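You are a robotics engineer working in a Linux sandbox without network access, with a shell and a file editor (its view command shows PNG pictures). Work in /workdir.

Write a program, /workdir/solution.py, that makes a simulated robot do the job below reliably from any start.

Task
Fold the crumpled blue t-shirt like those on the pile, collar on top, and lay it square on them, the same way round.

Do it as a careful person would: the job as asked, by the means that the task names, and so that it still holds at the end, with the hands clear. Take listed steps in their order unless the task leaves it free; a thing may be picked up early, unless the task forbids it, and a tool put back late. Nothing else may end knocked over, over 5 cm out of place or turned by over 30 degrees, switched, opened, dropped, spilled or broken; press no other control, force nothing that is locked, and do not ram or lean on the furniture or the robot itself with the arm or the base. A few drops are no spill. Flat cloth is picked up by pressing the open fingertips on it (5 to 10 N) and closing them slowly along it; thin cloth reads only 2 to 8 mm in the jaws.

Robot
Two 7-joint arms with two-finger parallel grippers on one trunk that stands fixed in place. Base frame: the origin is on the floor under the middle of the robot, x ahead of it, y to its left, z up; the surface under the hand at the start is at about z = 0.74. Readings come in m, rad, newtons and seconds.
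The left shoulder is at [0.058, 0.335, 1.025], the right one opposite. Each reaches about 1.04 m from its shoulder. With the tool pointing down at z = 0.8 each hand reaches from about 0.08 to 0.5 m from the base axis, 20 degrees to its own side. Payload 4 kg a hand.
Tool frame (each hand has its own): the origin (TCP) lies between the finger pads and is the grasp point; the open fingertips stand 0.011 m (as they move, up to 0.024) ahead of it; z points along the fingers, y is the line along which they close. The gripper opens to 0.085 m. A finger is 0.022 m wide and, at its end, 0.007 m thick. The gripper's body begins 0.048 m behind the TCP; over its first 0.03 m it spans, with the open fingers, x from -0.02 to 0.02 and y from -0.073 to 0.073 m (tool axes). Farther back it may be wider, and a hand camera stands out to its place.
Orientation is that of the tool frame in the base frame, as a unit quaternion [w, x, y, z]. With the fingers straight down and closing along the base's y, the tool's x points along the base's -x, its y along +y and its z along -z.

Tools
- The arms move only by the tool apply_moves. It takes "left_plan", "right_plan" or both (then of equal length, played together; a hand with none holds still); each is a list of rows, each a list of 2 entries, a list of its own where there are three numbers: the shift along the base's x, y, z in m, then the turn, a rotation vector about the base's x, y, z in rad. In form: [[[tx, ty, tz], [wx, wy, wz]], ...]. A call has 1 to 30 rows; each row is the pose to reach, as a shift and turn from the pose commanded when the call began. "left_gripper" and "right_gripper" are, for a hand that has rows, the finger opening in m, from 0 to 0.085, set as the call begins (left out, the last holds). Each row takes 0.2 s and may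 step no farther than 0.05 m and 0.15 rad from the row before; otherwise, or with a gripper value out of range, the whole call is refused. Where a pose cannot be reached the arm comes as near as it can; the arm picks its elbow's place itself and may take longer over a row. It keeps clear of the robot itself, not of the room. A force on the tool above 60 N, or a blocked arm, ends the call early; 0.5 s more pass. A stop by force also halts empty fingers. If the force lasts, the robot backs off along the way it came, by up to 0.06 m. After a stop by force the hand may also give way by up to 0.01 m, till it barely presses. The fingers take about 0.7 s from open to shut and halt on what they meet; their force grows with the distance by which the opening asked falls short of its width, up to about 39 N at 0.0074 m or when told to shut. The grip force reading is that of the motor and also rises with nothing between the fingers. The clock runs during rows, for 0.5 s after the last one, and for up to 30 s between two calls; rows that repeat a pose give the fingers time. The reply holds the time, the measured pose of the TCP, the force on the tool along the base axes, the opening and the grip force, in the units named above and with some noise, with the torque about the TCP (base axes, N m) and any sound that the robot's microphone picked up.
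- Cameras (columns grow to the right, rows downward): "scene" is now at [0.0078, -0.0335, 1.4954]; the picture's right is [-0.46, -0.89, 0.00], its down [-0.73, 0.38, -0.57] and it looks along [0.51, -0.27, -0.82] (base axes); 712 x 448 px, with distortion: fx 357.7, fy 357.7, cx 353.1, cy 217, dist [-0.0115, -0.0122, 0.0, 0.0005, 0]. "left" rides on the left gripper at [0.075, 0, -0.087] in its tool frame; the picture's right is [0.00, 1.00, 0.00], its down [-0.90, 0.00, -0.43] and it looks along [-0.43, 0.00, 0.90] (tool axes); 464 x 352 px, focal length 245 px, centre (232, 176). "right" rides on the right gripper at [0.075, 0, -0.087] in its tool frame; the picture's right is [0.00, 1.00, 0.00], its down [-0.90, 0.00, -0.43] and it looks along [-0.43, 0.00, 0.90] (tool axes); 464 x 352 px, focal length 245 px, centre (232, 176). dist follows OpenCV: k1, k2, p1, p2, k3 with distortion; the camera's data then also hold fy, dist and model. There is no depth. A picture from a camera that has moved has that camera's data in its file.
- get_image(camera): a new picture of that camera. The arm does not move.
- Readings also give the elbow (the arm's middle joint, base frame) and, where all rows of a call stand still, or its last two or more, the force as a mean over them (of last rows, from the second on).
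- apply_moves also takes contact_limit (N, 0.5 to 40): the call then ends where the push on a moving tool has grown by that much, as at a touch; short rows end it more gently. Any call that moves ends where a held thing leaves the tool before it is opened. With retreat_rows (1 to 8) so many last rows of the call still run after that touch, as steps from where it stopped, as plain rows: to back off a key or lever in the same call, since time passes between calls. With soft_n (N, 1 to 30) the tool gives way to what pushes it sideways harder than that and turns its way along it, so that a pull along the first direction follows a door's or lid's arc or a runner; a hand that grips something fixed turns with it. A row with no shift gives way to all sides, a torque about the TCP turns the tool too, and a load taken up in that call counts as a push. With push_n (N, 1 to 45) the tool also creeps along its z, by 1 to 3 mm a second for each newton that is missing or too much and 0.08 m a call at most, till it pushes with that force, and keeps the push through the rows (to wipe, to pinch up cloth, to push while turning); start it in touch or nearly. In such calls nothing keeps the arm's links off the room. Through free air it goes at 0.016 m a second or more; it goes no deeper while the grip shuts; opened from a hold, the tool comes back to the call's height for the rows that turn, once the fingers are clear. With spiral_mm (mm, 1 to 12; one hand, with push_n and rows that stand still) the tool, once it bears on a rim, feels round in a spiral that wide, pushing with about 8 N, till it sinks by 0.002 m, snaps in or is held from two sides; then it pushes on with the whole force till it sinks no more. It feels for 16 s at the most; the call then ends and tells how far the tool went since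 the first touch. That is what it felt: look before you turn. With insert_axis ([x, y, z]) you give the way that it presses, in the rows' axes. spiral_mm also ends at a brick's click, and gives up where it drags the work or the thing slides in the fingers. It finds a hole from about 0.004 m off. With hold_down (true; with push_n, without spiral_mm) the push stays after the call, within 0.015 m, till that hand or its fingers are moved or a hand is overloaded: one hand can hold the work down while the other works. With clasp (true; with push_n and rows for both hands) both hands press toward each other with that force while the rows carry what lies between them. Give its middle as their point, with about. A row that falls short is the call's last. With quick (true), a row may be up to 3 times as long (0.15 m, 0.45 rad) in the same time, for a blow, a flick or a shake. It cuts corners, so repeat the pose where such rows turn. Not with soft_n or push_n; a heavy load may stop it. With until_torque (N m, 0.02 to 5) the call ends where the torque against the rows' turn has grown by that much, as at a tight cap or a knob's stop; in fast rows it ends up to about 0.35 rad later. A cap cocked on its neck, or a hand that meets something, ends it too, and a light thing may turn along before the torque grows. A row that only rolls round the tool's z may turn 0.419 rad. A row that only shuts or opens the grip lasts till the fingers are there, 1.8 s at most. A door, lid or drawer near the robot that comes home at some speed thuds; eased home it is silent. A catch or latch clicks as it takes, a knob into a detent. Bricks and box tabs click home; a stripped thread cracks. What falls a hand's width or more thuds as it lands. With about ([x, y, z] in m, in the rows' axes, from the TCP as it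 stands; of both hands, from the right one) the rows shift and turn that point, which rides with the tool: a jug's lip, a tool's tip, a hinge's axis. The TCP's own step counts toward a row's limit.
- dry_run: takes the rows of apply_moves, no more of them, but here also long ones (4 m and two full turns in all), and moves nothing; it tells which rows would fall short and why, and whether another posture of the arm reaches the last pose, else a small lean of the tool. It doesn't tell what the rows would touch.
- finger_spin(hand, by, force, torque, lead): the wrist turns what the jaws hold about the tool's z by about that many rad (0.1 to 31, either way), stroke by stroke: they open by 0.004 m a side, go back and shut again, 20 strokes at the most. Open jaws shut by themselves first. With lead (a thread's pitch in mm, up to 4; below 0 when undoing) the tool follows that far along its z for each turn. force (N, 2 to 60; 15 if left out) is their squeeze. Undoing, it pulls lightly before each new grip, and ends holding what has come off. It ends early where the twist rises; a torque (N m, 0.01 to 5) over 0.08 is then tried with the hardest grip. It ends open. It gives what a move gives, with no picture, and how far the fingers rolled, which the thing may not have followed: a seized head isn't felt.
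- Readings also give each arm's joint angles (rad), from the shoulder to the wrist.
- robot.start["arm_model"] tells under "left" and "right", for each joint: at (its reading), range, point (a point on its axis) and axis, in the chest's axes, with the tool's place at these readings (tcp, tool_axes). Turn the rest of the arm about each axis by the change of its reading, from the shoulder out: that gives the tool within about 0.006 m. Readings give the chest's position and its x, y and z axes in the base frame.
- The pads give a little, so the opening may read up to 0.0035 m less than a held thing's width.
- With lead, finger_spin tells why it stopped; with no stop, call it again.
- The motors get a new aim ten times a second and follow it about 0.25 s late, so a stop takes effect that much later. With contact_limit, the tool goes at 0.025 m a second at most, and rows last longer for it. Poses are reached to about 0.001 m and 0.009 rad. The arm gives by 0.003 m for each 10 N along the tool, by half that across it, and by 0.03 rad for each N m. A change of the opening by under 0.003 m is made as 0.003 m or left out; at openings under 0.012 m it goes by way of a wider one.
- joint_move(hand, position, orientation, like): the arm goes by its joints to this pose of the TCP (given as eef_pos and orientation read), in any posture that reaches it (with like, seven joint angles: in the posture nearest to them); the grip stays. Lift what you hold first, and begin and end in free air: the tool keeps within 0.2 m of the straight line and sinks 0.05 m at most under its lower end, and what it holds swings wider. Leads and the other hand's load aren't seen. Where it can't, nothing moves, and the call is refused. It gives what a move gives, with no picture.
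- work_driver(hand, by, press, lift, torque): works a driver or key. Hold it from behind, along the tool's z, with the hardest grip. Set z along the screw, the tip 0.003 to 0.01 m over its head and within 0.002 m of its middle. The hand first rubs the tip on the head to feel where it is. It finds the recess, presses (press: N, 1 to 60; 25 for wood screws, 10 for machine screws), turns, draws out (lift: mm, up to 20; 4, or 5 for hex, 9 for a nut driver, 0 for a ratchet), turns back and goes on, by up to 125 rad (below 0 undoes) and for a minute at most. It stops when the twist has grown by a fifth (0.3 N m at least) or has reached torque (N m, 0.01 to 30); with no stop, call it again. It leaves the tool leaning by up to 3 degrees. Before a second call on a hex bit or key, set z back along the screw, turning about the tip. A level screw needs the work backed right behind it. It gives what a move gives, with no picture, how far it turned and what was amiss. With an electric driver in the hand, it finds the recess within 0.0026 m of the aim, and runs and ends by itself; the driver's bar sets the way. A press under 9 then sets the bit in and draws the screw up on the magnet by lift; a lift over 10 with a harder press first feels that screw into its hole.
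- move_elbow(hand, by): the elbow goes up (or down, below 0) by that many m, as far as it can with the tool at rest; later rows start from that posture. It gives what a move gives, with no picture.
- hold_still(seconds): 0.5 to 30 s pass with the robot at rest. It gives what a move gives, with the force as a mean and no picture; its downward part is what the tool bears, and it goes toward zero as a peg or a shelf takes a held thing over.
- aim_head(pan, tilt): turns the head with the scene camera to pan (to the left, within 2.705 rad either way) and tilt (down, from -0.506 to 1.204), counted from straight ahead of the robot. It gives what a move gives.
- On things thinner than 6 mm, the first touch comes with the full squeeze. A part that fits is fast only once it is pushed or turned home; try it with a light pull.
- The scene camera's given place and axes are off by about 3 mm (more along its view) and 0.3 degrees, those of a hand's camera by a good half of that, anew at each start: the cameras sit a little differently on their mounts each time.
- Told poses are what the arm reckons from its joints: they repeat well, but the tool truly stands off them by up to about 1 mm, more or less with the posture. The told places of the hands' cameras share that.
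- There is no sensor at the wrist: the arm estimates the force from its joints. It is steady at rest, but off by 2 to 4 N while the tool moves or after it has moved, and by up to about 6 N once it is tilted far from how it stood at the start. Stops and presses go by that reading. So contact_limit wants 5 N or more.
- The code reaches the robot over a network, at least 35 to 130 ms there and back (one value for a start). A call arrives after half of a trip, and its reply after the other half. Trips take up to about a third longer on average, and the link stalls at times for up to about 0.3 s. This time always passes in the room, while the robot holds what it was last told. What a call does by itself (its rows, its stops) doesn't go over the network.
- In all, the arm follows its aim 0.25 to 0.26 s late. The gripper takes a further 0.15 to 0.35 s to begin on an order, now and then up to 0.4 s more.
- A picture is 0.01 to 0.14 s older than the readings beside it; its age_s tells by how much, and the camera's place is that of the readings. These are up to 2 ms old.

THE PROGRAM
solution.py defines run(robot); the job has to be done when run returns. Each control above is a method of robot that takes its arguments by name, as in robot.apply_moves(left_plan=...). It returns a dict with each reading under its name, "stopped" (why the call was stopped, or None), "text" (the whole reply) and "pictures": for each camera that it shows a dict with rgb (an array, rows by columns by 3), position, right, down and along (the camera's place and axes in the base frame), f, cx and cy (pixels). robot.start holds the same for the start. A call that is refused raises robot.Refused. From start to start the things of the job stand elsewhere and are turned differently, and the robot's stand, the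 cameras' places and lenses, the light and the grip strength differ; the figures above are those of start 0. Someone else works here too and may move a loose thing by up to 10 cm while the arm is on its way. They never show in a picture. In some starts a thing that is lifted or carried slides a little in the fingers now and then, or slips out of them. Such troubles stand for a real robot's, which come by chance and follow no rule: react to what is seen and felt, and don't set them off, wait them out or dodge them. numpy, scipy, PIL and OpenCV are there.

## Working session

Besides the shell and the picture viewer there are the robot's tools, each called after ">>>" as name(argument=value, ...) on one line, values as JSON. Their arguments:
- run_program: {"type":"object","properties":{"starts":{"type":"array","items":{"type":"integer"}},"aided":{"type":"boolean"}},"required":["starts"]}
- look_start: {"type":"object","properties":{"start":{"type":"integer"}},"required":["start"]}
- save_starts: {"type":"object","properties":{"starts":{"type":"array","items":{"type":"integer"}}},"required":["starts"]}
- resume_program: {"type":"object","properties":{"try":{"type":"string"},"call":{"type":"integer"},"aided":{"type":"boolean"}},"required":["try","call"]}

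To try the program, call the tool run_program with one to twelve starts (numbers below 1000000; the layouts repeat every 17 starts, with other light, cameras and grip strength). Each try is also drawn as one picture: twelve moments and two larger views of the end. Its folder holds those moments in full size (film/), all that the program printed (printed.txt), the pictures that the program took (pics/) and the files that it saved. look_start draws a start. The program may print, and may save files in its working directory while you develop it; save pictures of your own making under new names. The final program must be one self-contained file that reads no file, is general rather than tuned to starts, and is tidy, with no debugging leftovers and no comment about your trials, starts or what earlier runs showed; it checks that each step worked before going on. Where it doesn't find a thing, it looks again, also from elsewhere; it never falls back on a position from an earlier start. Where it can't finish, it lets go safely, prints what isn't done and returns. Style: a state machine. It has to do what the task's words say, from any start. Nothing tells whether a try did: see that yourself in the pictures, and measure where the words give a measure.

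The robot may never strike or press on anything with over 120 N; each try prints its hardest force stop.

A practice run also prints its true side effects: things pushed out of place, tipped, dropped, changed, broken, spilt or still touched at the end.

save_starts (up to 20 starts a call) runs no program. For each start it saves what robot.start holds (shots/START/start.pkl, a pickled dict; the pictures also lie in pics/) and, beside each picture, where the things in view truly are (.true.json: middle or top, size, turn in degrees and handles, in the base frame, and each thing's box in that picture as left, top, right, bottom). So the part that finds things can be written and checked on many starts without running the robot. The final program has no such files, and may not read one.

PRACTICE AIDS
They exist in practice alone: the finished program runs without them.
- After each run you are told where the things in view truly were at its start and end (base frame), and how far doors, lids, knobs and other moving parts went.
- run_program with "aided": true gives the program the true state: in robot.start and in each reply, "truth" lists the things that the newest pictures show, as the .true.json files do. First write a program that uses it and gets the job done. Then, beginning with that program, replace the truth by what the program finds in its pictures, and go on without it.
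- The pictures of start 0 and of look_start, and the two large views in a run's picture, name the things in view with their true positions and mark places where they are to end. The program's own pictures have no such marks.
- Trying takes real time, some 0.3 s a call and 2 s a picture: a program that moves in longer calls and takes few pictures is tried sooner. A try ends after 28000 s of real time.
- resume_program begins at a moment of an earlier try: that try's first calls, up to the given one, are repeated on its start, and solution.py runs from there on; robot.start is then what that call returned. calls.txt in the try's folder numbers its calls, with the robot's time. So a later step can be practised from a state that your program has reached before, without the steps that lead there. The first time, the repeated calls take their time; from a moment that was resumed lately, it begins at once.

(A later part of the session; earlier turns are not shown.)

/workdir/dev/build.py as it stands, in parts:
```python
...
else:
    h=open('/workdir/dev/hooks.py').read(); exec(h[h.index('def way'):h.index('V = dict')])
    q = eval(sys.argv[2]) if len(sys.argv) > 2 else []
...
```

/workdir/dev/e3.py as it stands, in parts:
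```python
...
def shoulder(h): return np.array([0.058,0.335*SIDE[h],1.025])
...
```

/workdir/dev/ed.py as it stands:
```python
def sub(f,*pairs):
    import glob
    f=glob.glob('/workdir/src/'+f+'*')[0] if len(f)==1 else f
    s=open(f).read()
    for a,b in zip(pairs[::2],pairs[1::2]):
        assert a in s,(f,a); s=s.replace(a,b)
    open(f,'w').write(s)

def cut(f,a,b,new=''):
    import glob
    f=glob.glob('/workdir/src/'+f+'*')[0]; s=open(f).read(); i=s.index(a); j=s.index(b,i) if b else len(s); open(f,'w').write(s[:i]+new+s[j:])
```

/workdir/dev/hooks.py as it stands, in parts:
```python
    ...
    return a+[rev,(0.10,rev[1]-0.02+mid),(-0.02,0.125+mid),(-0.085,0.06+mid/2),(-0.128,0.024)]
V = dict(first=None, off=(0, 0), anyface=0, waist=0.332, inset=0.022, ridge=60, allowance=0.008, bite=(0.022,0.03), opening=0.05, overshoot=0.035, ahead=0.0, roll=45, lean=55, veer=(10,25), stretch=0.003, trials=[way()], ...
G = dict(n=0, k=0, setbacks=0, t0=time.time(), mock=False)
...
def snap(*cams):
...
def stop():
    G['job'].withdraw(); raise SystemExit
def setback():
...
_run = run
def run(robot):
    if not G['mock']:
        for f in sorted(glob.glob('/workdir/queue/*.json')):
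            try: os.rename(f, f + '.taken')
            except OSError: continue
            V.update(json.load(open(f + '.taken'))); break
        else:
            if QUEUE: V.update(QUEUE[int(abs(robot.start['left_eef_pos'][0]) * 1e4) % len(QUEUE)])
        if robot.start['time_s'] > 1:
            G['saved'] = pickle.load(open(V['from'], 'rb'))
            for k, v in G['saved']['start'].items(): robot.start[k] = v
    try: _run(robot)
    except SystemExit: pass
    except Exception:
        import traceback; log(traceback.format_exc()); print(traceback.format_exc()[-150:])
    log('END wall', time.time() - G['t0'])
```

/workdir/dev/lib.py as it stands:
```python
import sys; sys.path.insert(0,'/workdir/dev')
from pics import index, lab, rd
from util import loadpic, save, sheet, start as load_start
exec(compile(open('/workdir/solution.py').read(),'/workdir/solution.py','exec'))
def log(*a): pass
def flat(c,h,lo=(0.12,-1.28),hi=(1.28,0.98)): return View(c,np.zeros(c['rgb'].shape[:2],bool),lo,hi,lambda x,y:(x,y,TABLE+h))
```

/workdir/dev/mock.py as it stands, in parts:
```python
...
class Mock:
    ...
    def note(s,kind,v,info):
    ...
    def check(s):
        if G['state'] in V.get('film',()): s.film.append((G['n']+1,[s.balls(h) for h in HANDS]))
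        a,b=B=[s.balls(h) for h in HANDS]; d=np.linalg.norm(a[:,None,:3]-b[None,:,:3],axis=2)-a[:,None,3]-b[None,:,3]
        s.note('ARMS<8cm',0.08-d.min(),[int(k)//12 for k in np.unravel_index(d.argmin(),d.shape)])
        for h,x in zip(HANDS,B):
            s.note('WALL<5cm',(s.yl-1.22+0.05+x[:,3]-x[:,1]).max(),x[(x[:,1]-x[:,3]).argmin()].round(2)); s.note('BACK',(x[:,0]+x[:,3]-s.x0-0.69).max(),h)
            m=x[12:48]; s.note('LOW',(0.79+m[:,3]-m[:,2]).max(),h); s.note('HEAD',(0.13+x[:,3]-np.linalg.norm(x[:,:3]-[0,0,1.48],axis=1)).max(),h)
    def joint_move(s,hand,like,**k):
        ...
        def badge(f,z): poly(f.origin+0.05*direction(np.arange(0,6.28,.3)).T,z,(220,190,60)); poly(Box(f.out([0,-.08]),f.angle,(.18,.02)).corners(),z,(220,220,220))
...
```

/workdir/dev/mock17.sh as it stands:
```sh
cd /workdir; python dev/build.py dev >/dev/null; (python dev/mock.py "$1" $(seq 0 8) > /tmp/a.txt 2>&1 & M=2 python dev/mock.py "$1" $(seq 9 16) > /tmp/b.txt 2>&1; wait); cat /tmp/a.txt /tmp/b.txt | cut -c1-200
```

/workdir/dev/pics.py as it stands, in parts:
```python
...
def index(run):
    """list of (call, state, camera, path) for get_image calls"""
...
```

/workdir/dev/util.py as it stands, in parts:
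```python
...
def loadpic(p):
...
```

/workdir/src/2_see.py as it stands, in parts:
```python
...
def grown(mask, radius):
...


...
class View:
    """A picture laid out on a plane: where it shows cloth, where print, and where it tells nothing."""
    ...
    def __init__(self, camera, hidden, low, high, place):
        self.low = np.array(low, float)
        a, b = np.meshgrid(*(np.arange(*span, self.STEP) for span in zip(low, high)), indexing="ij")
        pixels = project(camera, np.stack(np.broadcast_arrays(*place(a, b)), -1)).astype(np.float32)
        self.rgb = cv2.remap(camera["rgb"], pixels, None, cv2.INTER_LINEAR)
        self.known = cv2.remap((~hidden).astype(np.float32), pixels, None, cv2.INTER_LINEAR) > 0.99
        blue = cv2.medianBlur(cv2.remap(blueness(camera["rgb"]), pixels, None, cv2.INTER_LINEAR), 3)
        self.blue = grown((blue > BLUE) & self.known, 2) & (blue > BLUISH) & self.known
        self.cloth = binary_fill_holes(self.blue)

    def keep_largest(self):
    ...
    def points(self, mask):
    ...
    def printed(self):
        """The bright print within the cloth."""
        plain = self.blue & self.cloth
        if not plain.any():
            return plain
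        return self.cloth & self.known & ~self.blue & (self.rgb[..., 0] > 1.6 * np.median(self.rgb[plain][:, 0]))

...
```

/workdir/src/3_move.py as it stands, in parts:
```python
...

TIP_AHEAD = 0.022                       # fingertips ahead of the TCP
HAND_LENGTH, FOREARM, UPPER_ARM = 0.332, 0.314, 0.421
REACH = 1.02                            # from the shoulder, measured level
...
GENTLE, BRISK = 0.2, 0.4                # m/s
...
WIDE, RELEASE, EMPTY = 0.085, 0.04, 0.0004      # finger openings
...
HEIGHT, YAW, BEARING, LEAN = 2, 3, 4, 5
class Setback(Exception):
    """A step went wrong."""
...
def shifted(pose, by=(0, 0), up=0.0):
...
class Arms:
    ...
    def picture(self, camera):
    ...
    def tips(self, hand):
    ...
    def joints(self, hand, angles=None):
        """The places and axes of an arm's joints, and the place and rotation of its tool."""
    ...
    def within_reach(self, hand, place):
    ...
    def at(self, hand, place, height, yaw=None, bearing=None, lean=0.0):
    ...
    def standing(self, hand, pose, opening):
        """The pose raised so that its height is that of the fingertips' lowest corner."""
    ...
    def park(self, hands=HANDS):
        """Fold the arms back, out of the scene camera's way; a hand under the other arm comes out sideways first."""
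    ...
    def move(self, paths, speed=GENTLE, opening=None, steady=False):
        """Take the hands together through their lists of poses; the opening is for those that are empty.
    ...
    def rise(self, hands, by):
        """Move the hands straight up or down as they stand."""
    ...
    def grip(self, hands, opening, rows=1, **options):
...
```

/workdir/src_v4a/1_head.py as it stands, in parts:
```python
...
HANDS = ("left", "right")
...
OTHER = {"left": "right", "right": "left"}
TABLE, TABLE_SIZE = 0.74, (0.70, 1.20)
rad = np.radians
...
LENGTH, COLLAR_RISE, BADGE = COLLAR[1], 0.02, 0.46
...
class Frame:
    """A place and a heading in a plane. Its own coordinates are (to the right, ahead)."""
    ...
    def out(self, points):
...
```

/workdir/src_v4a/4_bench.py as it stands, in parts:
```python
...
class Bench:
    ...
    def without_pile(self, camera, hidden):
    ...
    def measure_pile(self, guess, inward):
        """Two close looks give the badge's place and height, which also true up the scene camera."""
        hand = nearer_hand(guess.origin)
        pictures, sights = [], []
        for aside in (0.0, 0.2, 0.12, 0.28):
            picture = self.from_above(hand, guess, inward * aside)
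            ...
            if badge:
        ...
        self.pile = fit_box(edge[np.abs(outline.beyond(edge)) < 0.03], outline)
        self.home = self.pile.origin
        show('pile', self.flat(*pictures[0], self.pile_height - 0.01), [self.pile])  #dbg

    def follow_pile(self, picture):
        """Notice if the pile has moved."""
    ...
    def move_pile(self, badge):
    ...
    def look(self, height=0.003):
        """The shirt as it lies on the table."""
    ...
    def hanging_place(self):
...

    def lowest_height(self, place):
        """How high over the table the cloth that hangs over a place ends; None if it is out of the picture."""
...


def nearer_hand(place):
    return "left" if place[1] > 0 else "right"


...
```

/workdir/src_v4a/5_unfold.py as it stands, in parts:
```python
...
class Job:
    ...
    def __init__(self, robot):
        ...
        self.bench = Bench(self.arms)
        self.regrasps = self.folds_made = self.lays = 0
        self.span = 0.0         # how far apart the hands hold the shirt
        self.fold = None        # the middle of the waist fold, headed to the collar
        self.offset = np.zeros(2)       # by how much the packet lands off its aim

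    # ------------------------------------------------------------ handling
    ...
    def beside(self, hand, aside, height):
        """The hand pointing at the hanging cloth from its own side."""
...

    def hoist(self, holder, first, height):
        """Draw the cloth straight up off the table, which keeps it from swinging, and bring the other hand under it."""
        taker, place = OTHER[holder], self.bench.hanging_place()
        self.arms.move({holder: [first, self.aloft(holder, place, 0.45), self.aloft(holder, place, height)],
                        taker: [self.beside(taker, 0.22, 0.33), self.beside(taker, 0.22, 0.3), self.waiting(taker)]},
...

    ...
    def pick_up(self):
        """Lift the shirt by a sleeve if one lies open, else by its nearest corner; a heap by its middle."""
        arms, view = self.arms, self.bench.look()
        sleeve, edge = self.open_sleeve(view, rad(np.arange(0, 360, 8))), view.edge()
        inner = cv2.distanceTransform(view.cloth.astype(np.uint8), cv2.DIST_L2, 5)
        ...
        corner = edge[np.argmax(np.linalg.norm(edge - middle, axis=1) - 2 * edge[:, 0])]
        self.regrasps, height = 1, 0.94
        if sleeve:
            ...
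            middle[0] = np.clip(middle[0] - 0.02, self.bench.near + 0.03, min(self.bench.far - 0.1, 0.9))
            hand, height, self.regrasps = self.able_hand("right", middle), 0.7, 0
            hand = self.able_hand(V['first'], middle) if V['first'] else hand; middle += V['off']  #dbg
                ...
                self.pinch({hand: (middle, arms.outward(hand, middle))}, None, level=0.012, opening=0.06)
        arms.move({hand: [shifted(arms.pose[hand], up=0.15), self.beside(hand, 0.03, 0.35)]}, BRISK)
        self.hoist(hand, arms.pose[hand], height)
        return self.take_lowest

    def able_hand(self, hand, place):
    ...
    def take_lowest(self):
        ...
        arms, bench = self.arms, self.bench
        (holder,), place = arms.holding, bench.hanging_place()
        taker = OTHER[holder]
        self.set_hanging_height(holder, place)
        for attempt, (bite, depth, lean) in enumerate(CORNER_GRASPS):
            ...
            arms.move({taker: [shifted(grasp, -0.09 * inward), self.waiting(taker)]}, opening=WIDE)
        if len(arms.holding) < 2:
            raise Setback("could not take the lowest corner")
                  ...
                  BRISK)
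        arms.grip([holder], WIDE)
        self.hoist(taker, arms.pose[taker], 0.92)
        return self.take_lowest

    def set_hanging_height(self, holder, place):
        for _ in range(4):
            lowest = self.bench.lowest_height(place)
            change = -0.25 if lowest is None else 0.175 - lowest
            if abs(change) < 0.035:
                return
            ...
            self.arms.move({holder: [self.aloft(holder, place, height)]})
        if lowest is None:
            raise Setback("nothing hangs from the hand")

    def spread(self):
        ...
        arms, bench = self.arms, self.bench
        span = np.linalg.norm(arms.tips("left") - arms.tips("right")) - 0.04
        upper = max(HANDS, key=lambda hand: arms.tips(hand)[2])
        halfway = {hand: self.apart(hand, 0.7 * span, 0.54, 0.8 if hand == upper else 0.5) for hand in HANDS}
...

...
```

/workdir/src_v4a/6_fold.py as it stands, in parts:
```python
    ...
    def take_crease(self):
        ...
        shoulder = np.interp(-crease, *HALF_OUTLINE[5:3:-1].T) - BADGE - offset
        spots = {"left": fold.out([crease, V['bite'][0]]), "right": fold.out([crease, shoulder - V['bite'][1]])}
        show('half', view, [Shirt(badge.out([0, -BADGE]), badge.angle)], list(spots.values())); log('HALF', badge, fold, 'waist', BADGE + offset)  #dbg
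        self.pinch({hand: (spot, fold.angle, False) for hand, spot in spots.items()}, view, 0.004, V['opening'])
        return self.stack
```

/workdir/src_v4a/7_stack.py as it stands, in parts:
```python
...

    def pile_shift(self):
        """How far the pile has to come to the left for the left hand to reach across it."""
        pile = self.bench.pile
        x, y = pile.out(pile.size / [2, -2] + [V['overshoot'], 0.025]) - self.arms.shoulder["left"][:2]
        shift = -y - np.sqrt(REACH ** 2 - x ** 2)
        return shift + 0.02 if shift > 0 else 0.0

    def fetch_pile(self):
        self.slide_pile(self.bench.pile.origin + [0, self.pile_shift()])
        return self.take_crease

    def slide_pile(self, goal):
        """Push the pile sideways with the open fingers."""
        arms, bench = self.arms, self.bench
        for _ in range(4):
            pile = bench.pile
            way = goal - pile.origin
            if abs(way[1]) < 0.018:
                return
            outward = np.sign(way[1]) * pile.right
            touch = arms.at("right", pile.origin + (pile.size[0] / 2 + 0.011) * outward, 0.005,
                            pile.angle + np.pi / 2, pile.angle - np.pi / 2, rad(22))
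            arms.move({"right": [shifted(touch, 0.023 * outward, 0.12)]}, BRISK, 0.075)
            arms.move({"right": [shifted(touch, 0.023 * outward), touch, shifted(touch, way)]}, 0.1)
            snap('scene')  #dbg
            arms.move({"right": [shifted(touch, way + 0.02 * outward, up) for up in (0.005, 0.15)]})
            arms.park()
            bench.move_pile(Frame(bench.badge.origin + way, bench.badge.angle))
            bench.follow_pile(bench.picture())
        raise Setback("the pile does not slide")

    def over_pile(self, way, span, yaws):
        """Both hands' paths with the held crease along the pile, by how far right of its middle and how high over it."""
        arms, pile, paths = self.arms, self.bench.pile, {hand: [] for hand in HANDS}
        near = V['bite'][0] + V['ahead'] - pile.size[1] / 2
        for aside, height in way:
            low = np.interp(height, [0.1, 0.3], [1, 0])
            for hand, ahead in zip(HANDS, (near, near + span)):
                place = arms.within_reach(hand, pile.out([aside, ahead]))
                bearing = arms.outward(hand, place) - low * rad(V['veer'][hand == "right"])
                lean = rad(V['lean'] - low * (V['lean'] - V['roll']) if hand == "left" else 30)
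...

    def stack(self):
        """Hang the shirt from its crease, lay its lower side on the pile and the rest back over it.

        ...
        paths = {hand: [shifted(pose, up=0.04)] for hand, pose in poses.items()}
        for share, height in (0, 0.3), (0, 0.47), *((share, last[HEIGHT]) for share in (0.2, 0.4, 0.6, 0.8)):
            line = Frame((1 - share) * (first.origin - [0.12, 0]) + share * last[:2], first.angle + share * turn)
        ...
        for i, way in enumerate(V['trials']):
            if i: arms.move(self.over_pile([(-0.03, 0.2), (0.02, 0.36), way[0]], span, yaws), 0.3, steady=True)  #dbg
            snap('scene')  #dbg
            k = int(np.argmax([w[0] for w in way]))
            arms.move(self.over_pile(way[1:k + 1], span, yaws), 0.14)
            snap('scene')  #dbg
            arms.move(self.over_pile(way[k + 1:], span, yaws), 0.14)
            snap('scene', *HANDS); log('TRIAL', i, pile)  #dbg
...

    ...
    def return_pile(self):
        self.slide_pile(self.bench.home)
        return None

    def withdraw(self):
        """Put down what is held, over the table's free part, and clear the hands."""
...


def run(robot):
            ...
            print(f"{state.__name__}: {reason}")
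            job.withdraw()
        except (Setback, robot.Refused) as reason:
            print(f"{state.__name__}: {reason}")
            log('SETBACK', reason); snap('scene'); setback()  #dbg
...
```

View /tmp/s.png

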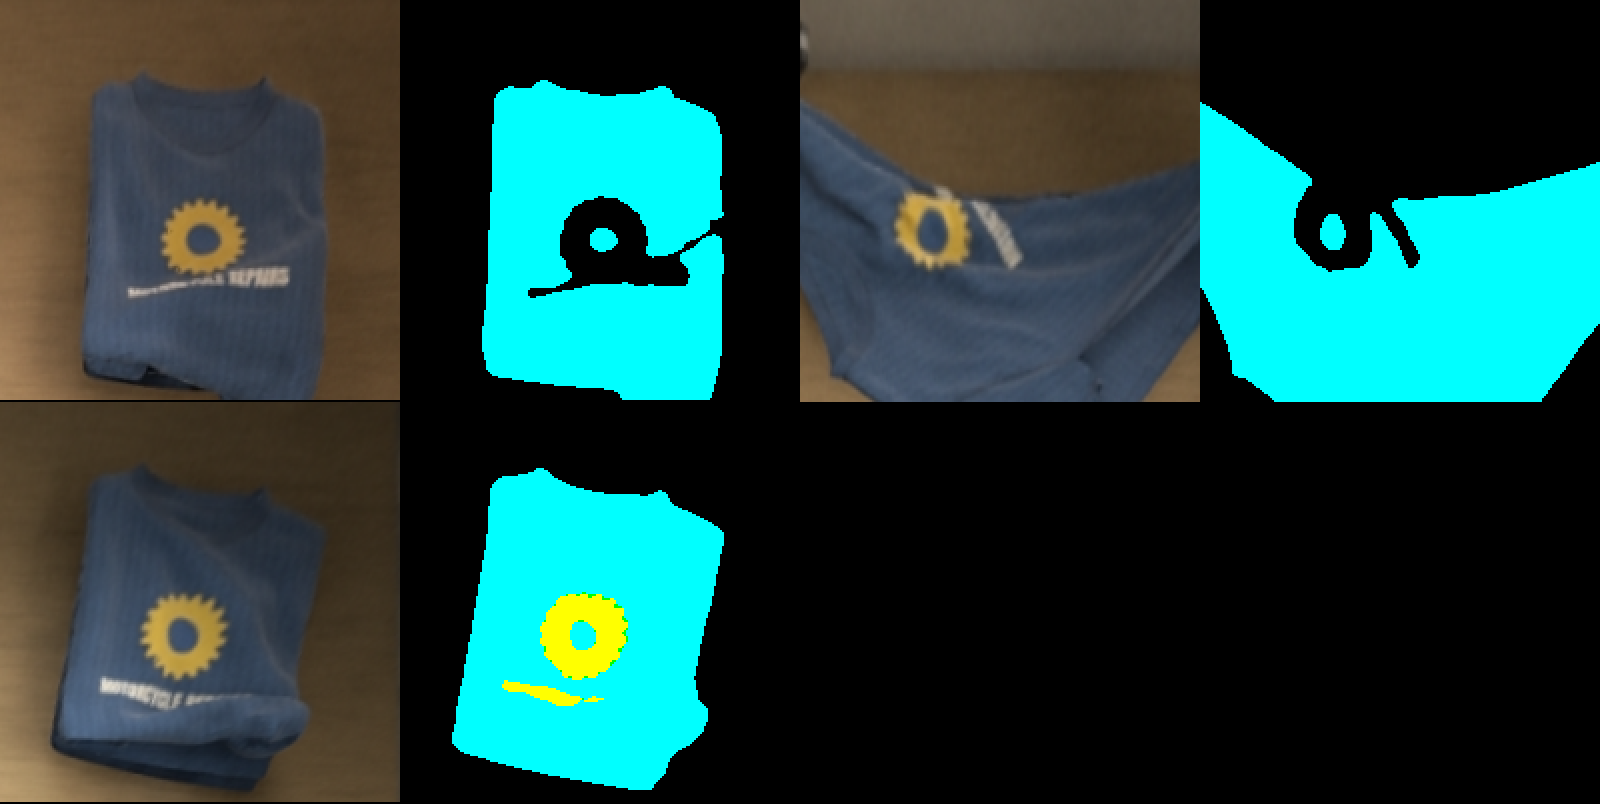

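```bash
cd /workdir && cat > /tmp/e.py <<'EOF'
import sys; sys.path.insert(0,'dev')
from ed import sub,cut
sub('2','self.cloth = binary_fill_holes(self.blue)','self.cloth = ~grown(~binary_fill_holes(grown(self.blue, 2)), 2)',
'return self.cloth & self.known & ~self.blue & (self.rgb[..., 0] > 1.6 * np.median(self.rgb[plain][:, 0]))',
'''bright = self.rgb[..., 0] > 1.6 * np.median(self.rgb[plain][:, 0])
        return ~grown(~self.cloth, 4) & self.known & ~self.blue & bright''')
sub('3','TIP_AHEAD = 0.022                       # fingertips ahead of the TCP','TIP_AHEAD, OPEN_TIP_AHEAD = 0.022, 0.011        # fingertips ahead of the TCP')
cut('7','    def pile_shift','    def stack(','''    def pile_shift(self):
        """How far the pile has to come to the left for both hands to reach past it, clear of the wall."""
        pile = self.bench.pile
        ends = pile.out([[V['overshoot'], ahead * (pile.size[1] / 2 - 0.025)] for ahead in (-1, 1)])
        x, y = ends[0] - self.arms.shoulder["left"][:2]
        shift = max(-y - np.sqrt((REACH - 0.04) ** 2 - x ** 2), self.bench.right + V['wall'] - ends[:, 1].min())
        return shift + 0.02 if shift > 0 else 0.0

    def fetch_pile(self):
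        self.slide_pile(self.bench.pile.origin + [0, self.pile_shift()])
        return self.take_crease

    def slide_pile(self, goal):
        """Push the pile sideways by its lowest shirt, with the open fingers."""
        arms, bench = self.arms, self.bench
        for _ in range(4):
            pile = bench.pile
            way = goal - pile.origin
            if abs(way[1]) < 0.018:
                return
            outward = np.sign(way[1]) * pile.right
            angle = pile.angle if way[1] > 0 else bench.home.angle
            lean = rad(0 if way[1] > 0 else 12)
            stroke = [arms.at("right", middle + (pile.size[0] / 2 + gap) * outward, 0.002 + OPEN_TIP_AHEAD - TIP_AHEAD,
                              turn + np.pi / 2, turn - np.pi / 2, lean)
                      for middle, gap, turn in ((pile.origin, 0.042, pile.angle), (pile.origin, 0.015, pile.angle),
                                                (goal, 0.015, angle), (goal, 0.04, angle))]
            stroke = [arms.standing("right", pose, WIDE) for pose in stroke]
            arms.move({"right": [shifted(stroke[1], [0, 0.05], 0.2), shifted(stroke[0], up=0.09)]}, BRISK, WIDE)
            arms.move({"right": stroke[:3]}, 0.1)
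            snap('scene')  #dbg
            arms.move({"right": [stroke[3], shifted(stroke[3], up=0.1), shifted(stroke[3], [0, 0.05], 0.2)]}, opening=WIDE)
            arms.park()
            bench.move_pile(Frame(bench.badge.origin + way, bench.badge.angle))
            bench.follow_pile(bench.picture())
        raise Setback("the pile does not slide")

    def over_pile(self, way, span, yaws):
        """Both hands' paths with the held crease along the pile, by how far right of its middle and how high over it."""
        arms, pile, paths = self.arms, self.bench.pile, {hand: [] for hand in HANDS}
        near = V['bite'][0] + V['ahead'] - pile.size[1] / 2
        for aside, height in way:
            for hand, ahead in zip(HANDS, (near, near + span)):
                place = arms.within_reach(hand, pile.out([aside, ahead]))
                if hand == "left":
                    bearing, lean = pile.angle - rad(V['veer']), rad(np.interp(aside, [-0.1, 0.15], [V['roll'], V['lean']]))
                else:
                    bearing = arms.outward(hand, place) - rad(np.interp(aside, [0, 0.2], [0, 30]))
                    lean = rad(np.interp(aside, [0, 0.2], [0, 30]))
                paths[hand].append(arms.at(hand, place, self.bench.pile_height + height, yaws[hand], bearing, lean))
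        return paths

''')
sub('7','self.slide_pile(self.bench.home)','self.slide_pile(self.bench.home.origin)',
'(0, 0.3), (0, 0.47), *','(0, 0.3), (0, 0.45), *',
"[(-0.03, 0.2), (0.02, 0.36), way[0]]","[(-0.03, 0.2), (0.0, 0.42), way[0]]",
"arms.move(self.over_pile(way[1:k + 1], span, yaws), 0.14)","arms.move(self.over_pile(way[1:k + 1], span, yaws))",
"arms.move(self.over_pile(way[k + 1:], span, yaws), 0.14)","arms.move(self.over_pile(way[k + 1:], span, yaws))")
sub('4','self.home = self.pile.origin','self.home = self.pile')
sub('6','''        spots = {"left": fold.out([crease, V['bite'][0]]), "right": fold.out([crease, shoulder - V['bite'][1]])}
''','''        spots = {"left": fold.out([crease, V['bite'][0]]),
                 "right": fold.out([crease, min(shoulder, BADGE + offset) - V['bite'][1]])}
''')
h=open('dev/hooks.py').read(); i=h.index('def way'); j=h.index('V = dict')
h=h[:i]+'''def way(rev=(0.245,0.25), land=-0.11, mid=0.0, top=0.43):
    a=[(land-0.02,top),(land,0.36),(land+0.7*(0.36-rev[1])+0.02,rev[1]+0.01),rev]
    return a+[(min(rev[0],0.18),0.235),(0.09,0.22+mid),(-0.02,0.135+mid),(-0.085,0.065+mid/2),(-0.125,0.024)]
E,D,B=(0.185,0.29),(0.245,0.25),(0.295,0.2)
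'''+h[j:]
open('dev/hooks.py','w').write(h)
sub('dev/hooks.py','overshoot=0.035','overshoot=0.295, wall=0.07','roll=45, lean=55, veer=(10,25)','roll=35, lean=45, veer=85','ridge=60','ridge=70','bite=(0.022,0.03), opening=0.05','bite=(0.02,0.032), opening=0.045')
sub('dev/mock.py',"s.note('ARMS<8cm',0.08-","s.note('ARMS<5cm',0.05-","            m=x[12:48];","""            lo,hi=np.array([-1,-3,1.10]),np.array([s.x0+.35,s.yl-1.15,1.16]); s.note('SILL<5cm',(0.05+x[:,3]-np.linalg.norm(x[:,:3]-x[:,:3].clip(lo,hi),axis=1)).max(),h)
            m=x[12:48];""")
EOF
python /tmp/e.py; bash dev/mock17.sh "dict(setbacks=0,trials=[way(B)])"
```

```text
START 0 time 210 last return_pile stackl
     fetch_pile SILL<5cm 0.084 66 right
     fetch_pile WALL<5cm 0.014 66 [ 0.61 -0.59  1.15  0.04]
START 1 time 205 last return_pile take_lr
     fetch_pile SILL<5cm 0.095 66 right
     fetch_pile WALL<5cm 0.033 66 [ 0.47 -0.56  1.15  0.04]
START 2 time 224 last return_pile take_lr take_cr stackr stackr stackr returnr
     survey HEAD 0.034 14 right
     fold_in_half ARMS<5cm 0.052 65 [0, 2]
     fetch_pile SILL<5cm 0.081 71 right
     fetch_pile WALL<5cm 0.022 71 [ 0.3  -0.43  1.35  0.05]
     stack ERR 0.025 85 ('right', array([0.62, 0.17, 0.91]), array([ 0.74,  1.29,  0.62,  0.03, -0.63,  1.76, -2.29]))
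     stack SILL<5cm 0.03 92 right
START 3 time 218 last return_pile returnr returnr
START 4 time 221 last return_pile take_cr stackr returnr
     fetch_pile SILL<5cm 0.034 67 right
     stack ERR 0.007 81 ('right', array([0.69, 0.03, 0.89]), array([ 0.53,  1.31,  0.44,  0.03, -0.44,  1.78, -2.08]))
take_crease: the shirt is not folded at its waist
START 5 time 160 last take_crease surveyr
     fetch_pile WALL<5cm 0.015 69 [ 0.46 -1.02  0.78  0.02]
START 6 time 209 last return_pile take_lr returnr
     fetch_pile SILL<5cm 0.092 68 right
     fetch_pile WALL<5cm 0.022 68 [ 0.5  -0.5   1.08  0.04]
     stack SILL<5cm 0.017 80 right
START 7 time 216 last return_pile stackl
START 8 time 214 last return_pile fold_il stackl
START 9 time 215 last return_pile stackl
     fetch_pile SILL<5cm 0.01 66 right
START 10 time 226 last return_pile take_cr stackr stackr stackl returnr
START 11 time 212 last return_pile stackl
     fetch_pile SILL<5cm 0.058 67 right
     fetch_pile WALL<5cm 0.012 67 [ 0.57 -0.83  0.85  0.04]
START 12 time 204 last return_pile
     fetch_pile SILL<5cm 0.089 67 right
     fetch_pile WALL<5cm 0.019 67 [ 0.56 -0.58  1.08  0.04]
START 13 time 221 last return_pile take_cr stackl returnr
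START 14 time 212 last return_pile stackl
     fetch_pile SILL<5cm 0.041 67 right
START 15 time 222 last return_pile take_lr fetch_r take_cr stackr stackr returnr
     fetch_pile SILL<5cm 0.095 69 right
     fetch_pile WALL<5cm 0.041 70 [ 0.62 -0.57  1.08  0.04]
     stack SILL<5cm 0.018 88 right
START 16 time 206 last return_pile stackl
     lay_by_sleeves BACK 0.011 44 left
     fetch_pile SILL<5cm 0.078 65 right
     fetch_pile WALL<5cm 0.008 65 [ 0.44 -0.74  1.15  0.04]
```

```bash
cd /workdir && cat > /tmp/e.py <<'EOF'
import sys; sys.path.insert(0,'dev')
from ed import sub,cut
sub('7','lean = rad(0 if way[1] > 0 else 12)','lean = rad(24 if way[1] > 0 else 12)','shifted(stroke[1], [0, 0.05], 0.2)','shifted(stroke[1], [0, 0.09], 0.17)','shifted(stroke[3], [0, 0.05], 0.2)','shifted(stroke[3], [0, 0.05], 0.15)',
'''        shift = max(-y - np.sqrt((REACH - 0.04) ** 2 - x ** 2), self.bench.right + V['wall'] - ends[:, 1].min())
        return shift + 0.02 if shift > 0 else 0.0''','''        shift = max(-y - np.sqrt((REACH - 0.02) ** 2 - x ** 2), self.bench.right + V['wall'] - ends[:, 1].min())
        return shift if shift > 0.02 else 0.0''')
cut('7','    def withdraw','def run(','''    def recover(self):
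        """After a setback, go on with the cloth that a hand still holds, or else from the table."""
        arms = self.arms
        if not arms.holding:
            self.clear_hands(HANDS)
            return self.pick_up if self.bench.pile else self.survey
        self.holder, self.regrasps = max(arms.holding, key=lambda hand: arms.joints(hand)[0][5, 2]), 0
        self.clear_hands([OTHER[self.holder]])
        return self.raise_shirt

    def clear_hands(self, hands):
        arms = self.arms
        arms.grip(hands, 0.06)
        low = [hand for hand in hands if arms.tips(hand)[2] < 0.15]
        if low:
            arms.rise(low, 0.1)
        arms.park(hands)

    def give_up(self):
        """Put down what is held, over the table's free part, clear the hands and put the pile back."""
        arms = self.arms
        with suppress(Setback, arms.robot.Refused):
            if arms.holding:
                self.recover()
                arms.move({self.holder: [self.beside(self.holder, 0, height) for height in (0.5, 0.12)]})
        with suppress(Setback, arms.robot.Refused):
            self.clear_hands(HANDS)
            if self.bench.pile:
                self.return_pile()


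''')
sub('7','''            job.withdraw()
        except (S''','''            job.clear_hands(HANDS)
        except (S''','''            job.withdraw()
            state = job.pick_up if job.bench.pile else job.survey
''','''            state = job.return_pile if state == job.return_pile else job.recover
''')
sub('dev/hooks.py',"G['job'].withdraw(); raise","raise")
sub('5','''        self.regrasps = self.folds_made = self.lays = 0
''','''        self.regrasps = self.lays = 0
        self.holder = None      # the hand that the shirt hangs from
''','''        self.offset = np.zeros(2)       # by how much the packet lands off its aim
''','','''        arms, view = self.arms, self.bench.look()
        sleeve, edge''','''        arms, picture = self.arms, self.bench.picture()
        for hand in HANDS:
            if len(self.bench.hanging(picture, arms.tips(hand), 0.42)):
                self.holder, self.regrasps = hand, 0
                return self.raise_shirt
        view = self.bench.look()
        sleeve, edge''','self.regrasps, height = 1, 0.94','self.regrasps = 1','''hand, height, self.regrasps = self.able_hand("right", middle), 0.7, 0''','''hand, self.regrasps = self.able_hand("right", middle), 0''',
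'''        arms.move({hand: [shifted(arms.pose[hand], up=0.15), self.beside(hand, 0.03, 0.35)]}, BRISK)
        self.hoist(hand, arms.pose[hand], height)
        return self.take_lowest
''','''        self.holder = hand
        return self.raise_shirt

    def raise_shirt(self):
        arms, hand = self.arms, self.holder
        height = arms.tips(hand)[2]
        arms.move({hand: [np.r_[arms.tips(hand)[:2], max(height, 0.18), arms.pose[hand][YAW:]],
                          self.beside(hand, 0.03, np.clip(height + 0.15, 0.35, 0.55))]}, BRISK)
        self.hoist(hand, 0.94 if self.span else 0.7)
        return self.take_lowest
''','def hoist(self, holder, first, height):','def hoist(self, holder, height):','''        taker, place = OTHER[holder], self.bench.hanging_place()
        self.arms.move({holder: [first, self''','''        self.holder, taker, place = holder, OTHER[holder], self.bench.hanging_place()
        self.arms.move({holder: [self.arms.pose[holder], self''','''        (holder,), place = arms.holding, bench.hanging_place()
        taker = OTHER[holder]
''','''        holder, taker, place = self.holder, OTHER[self.holder], bench.hanging_place()
''','if len(arms.holding) < 2:','if taker not in arms.holding:','''        arms.grip([holder], WIDE)
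        self.hoist(taker, arms.pose[taker], 0.92)
''','''        snagged = holder not in arms.holding
        arms.grip([holder], WIDE)
        self.hoist(taker, 1.03 if snagged else 0.92)
''','''        span = np.linalg.norm(arms.tips("left") - arms.tips("right")) - 0.04
''','''        self.span = span = np.linalg.norm(arms.tips("left") - arms.tips("right")) - 0.04
''')
cut('4','    def lowest_height','def nearer_hand','''    def hanging(self, picture, place, above=-0.05):
        """The heights over the table at which a picture shows cloth over a place."""
        view = View(*self.without_pile(*picture), (above, place[1] - 0.2), (0.6, place[1] + 0.2),
                    lambda z, y: (place[0], y, TABLE + z)).keep_largest()
        return view.points(view.cloth)[:, 0]


''')
sub('5','''            lowest = self.bench.lowest_height(place)
            change = -0.25 if lowest is None else 0.175 - lowest
''','''            heights = self.bench.hanging(self.bench.picture(), place)
            change = 0.175 - heights.min() if len(heights) else -0.25
''','        if lowest is None:\n            raise','        if not len(heights):\n            raise')
EOF
python /tmp/e.py; bash dev/mock17.sh "dict(setbacks=0,trials=[way(B)])"; cat > /tmp/t.py <<'EOF'
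exec(open('/workdir/dev/lib.py').read())
for d in sorted(glob.glob('runs/014_*')):
  for x in index(d[5:]):
    if x[1]=='take_waist':
        c=loadpic(x[4]); print(d[-2:],[View(c,np.zeros(c['rgb'].shape[:2],bool),(0.42,y-.2),(.6,y+.2),lambda z,y:(0.558,y,TABLE+z)).keep_largest().cloth.sum() for y in(.33,-.33)],[View(c,np.zeros(c['rgb'].shape[:2],bool),(0.42,y-.05),(.6,y+.05),lambda z,y:(0.558,y,TABLE+z)).known.mean().round(2) for y in(.33,-.33)]); break
EOF
python /tmp/t.py | sed 's/np.[a-z]*64//g'
```

```text
START 0 time 214 last return_pile take_cr stackl stackl stackl
     stack ERR 0.073 85 ('left', array([ 0.45, -0.39,  1.02]), array([ 1.3 ,  0.75,  0.58,  1.37,  1.52, -0.55, -3.05]))
     stack WOUND 0.154 90 ('left', array([ 1.8 ,  0.4 ,  1.47,  2.13,  2.11, -0.74, -3.05]))
     stack HEAD 0.008 90 left
START 1 time 204 last return_pile take_lr
     stack SILL<5cm 0.008 80 right
START 2 time 229 last return_pile take_lr fetch_r take_cr stackr stackr stackr stackr returnr
     survey HEAD 0.034 14 right
     fold_in_half ARMS<5cm 0.044 66 [0, 2]
     stack ERR 0.015 89 ('right', array([0.61, 0.15, 0.92]), array([ 0.75,  1.28,  1.1 ,  0.03, -1.07,  1.8 , -2.28]))
     stack SILL<5cm 0.042 95 right
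START 3 time 219 last return_pile take_cr stackl returnr
START 4 time 215 last return_pile take_cr stackl
START 5 time 222 last return_pile surveyr fold_il stackl stackl
     fetch_pile WALL<5cm 0.015 71 [ 0.46 -1.02  0.78  0.02]
     stack ERR 0.072 87 ('left', array([ 0.34, -0.44,  1.02]), array([ 1.45,  0.76,  0.61,  1.37,  1.53, -0.59, -3.05]))
     stack WOUND 0.154 91 ('left', array([ 1.98,  0.45,  1.54,  2.12,  2.12, -0.84, -3.05]))
     stack HEAD 0.008 91 left
START 6 time 217 last return_pile take_lr take_cr stackr stackr returnr
     stack SILL<5cm 0.028 87 right
START 7 time 214 last return_pile stackl
START 8 time 214 last return_pile fold_il stackl stackl
START 9 time 214 last return_pile stackl
START 10 time 217 last return_pile stackl returnr
START 11 time 213 last return_pile fold_il stackl
START 12 time 206 last return_pile stackl
     stack SILL<5cm 0.01 82 right
START 13 time 216 last return_pile stackl returnr
START 14 time 212 last return_pile fold_il stackl
START 15 time 216 last return_pile take_lr take_cr stackl returnr
     fetch_pile WALL<5cm 0.011 68 [ 0.66 -0.56  0.84  0.02]
     stack SILL<5cm 0.033 85 right
START 16 time 208 last return_pile stackl stackl
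     lay_by_sleeves BACK 0.011 45 left
17 [(0), (0)] [(0.62), (0.76)]
18 [(0), (0)] [(0.81), (1.0)]
20 [(0), (0)] [(0.6), (0.67)]
21 [(0), (0)] [(0.92), (0.78)]
23 [(0), (0)] [(0.78), (0.99)]
26 [(0), (0)] [(0.54), (0.53)]
27 [(0), (0)] [(0.84), (0.63)]
29 [(0), (0)] [(0.76), (0.93)]
32 [(0), (2922)] [(0.8), (0.98)]
33 [(0), (0)] [(0.98), (0.9)]
```

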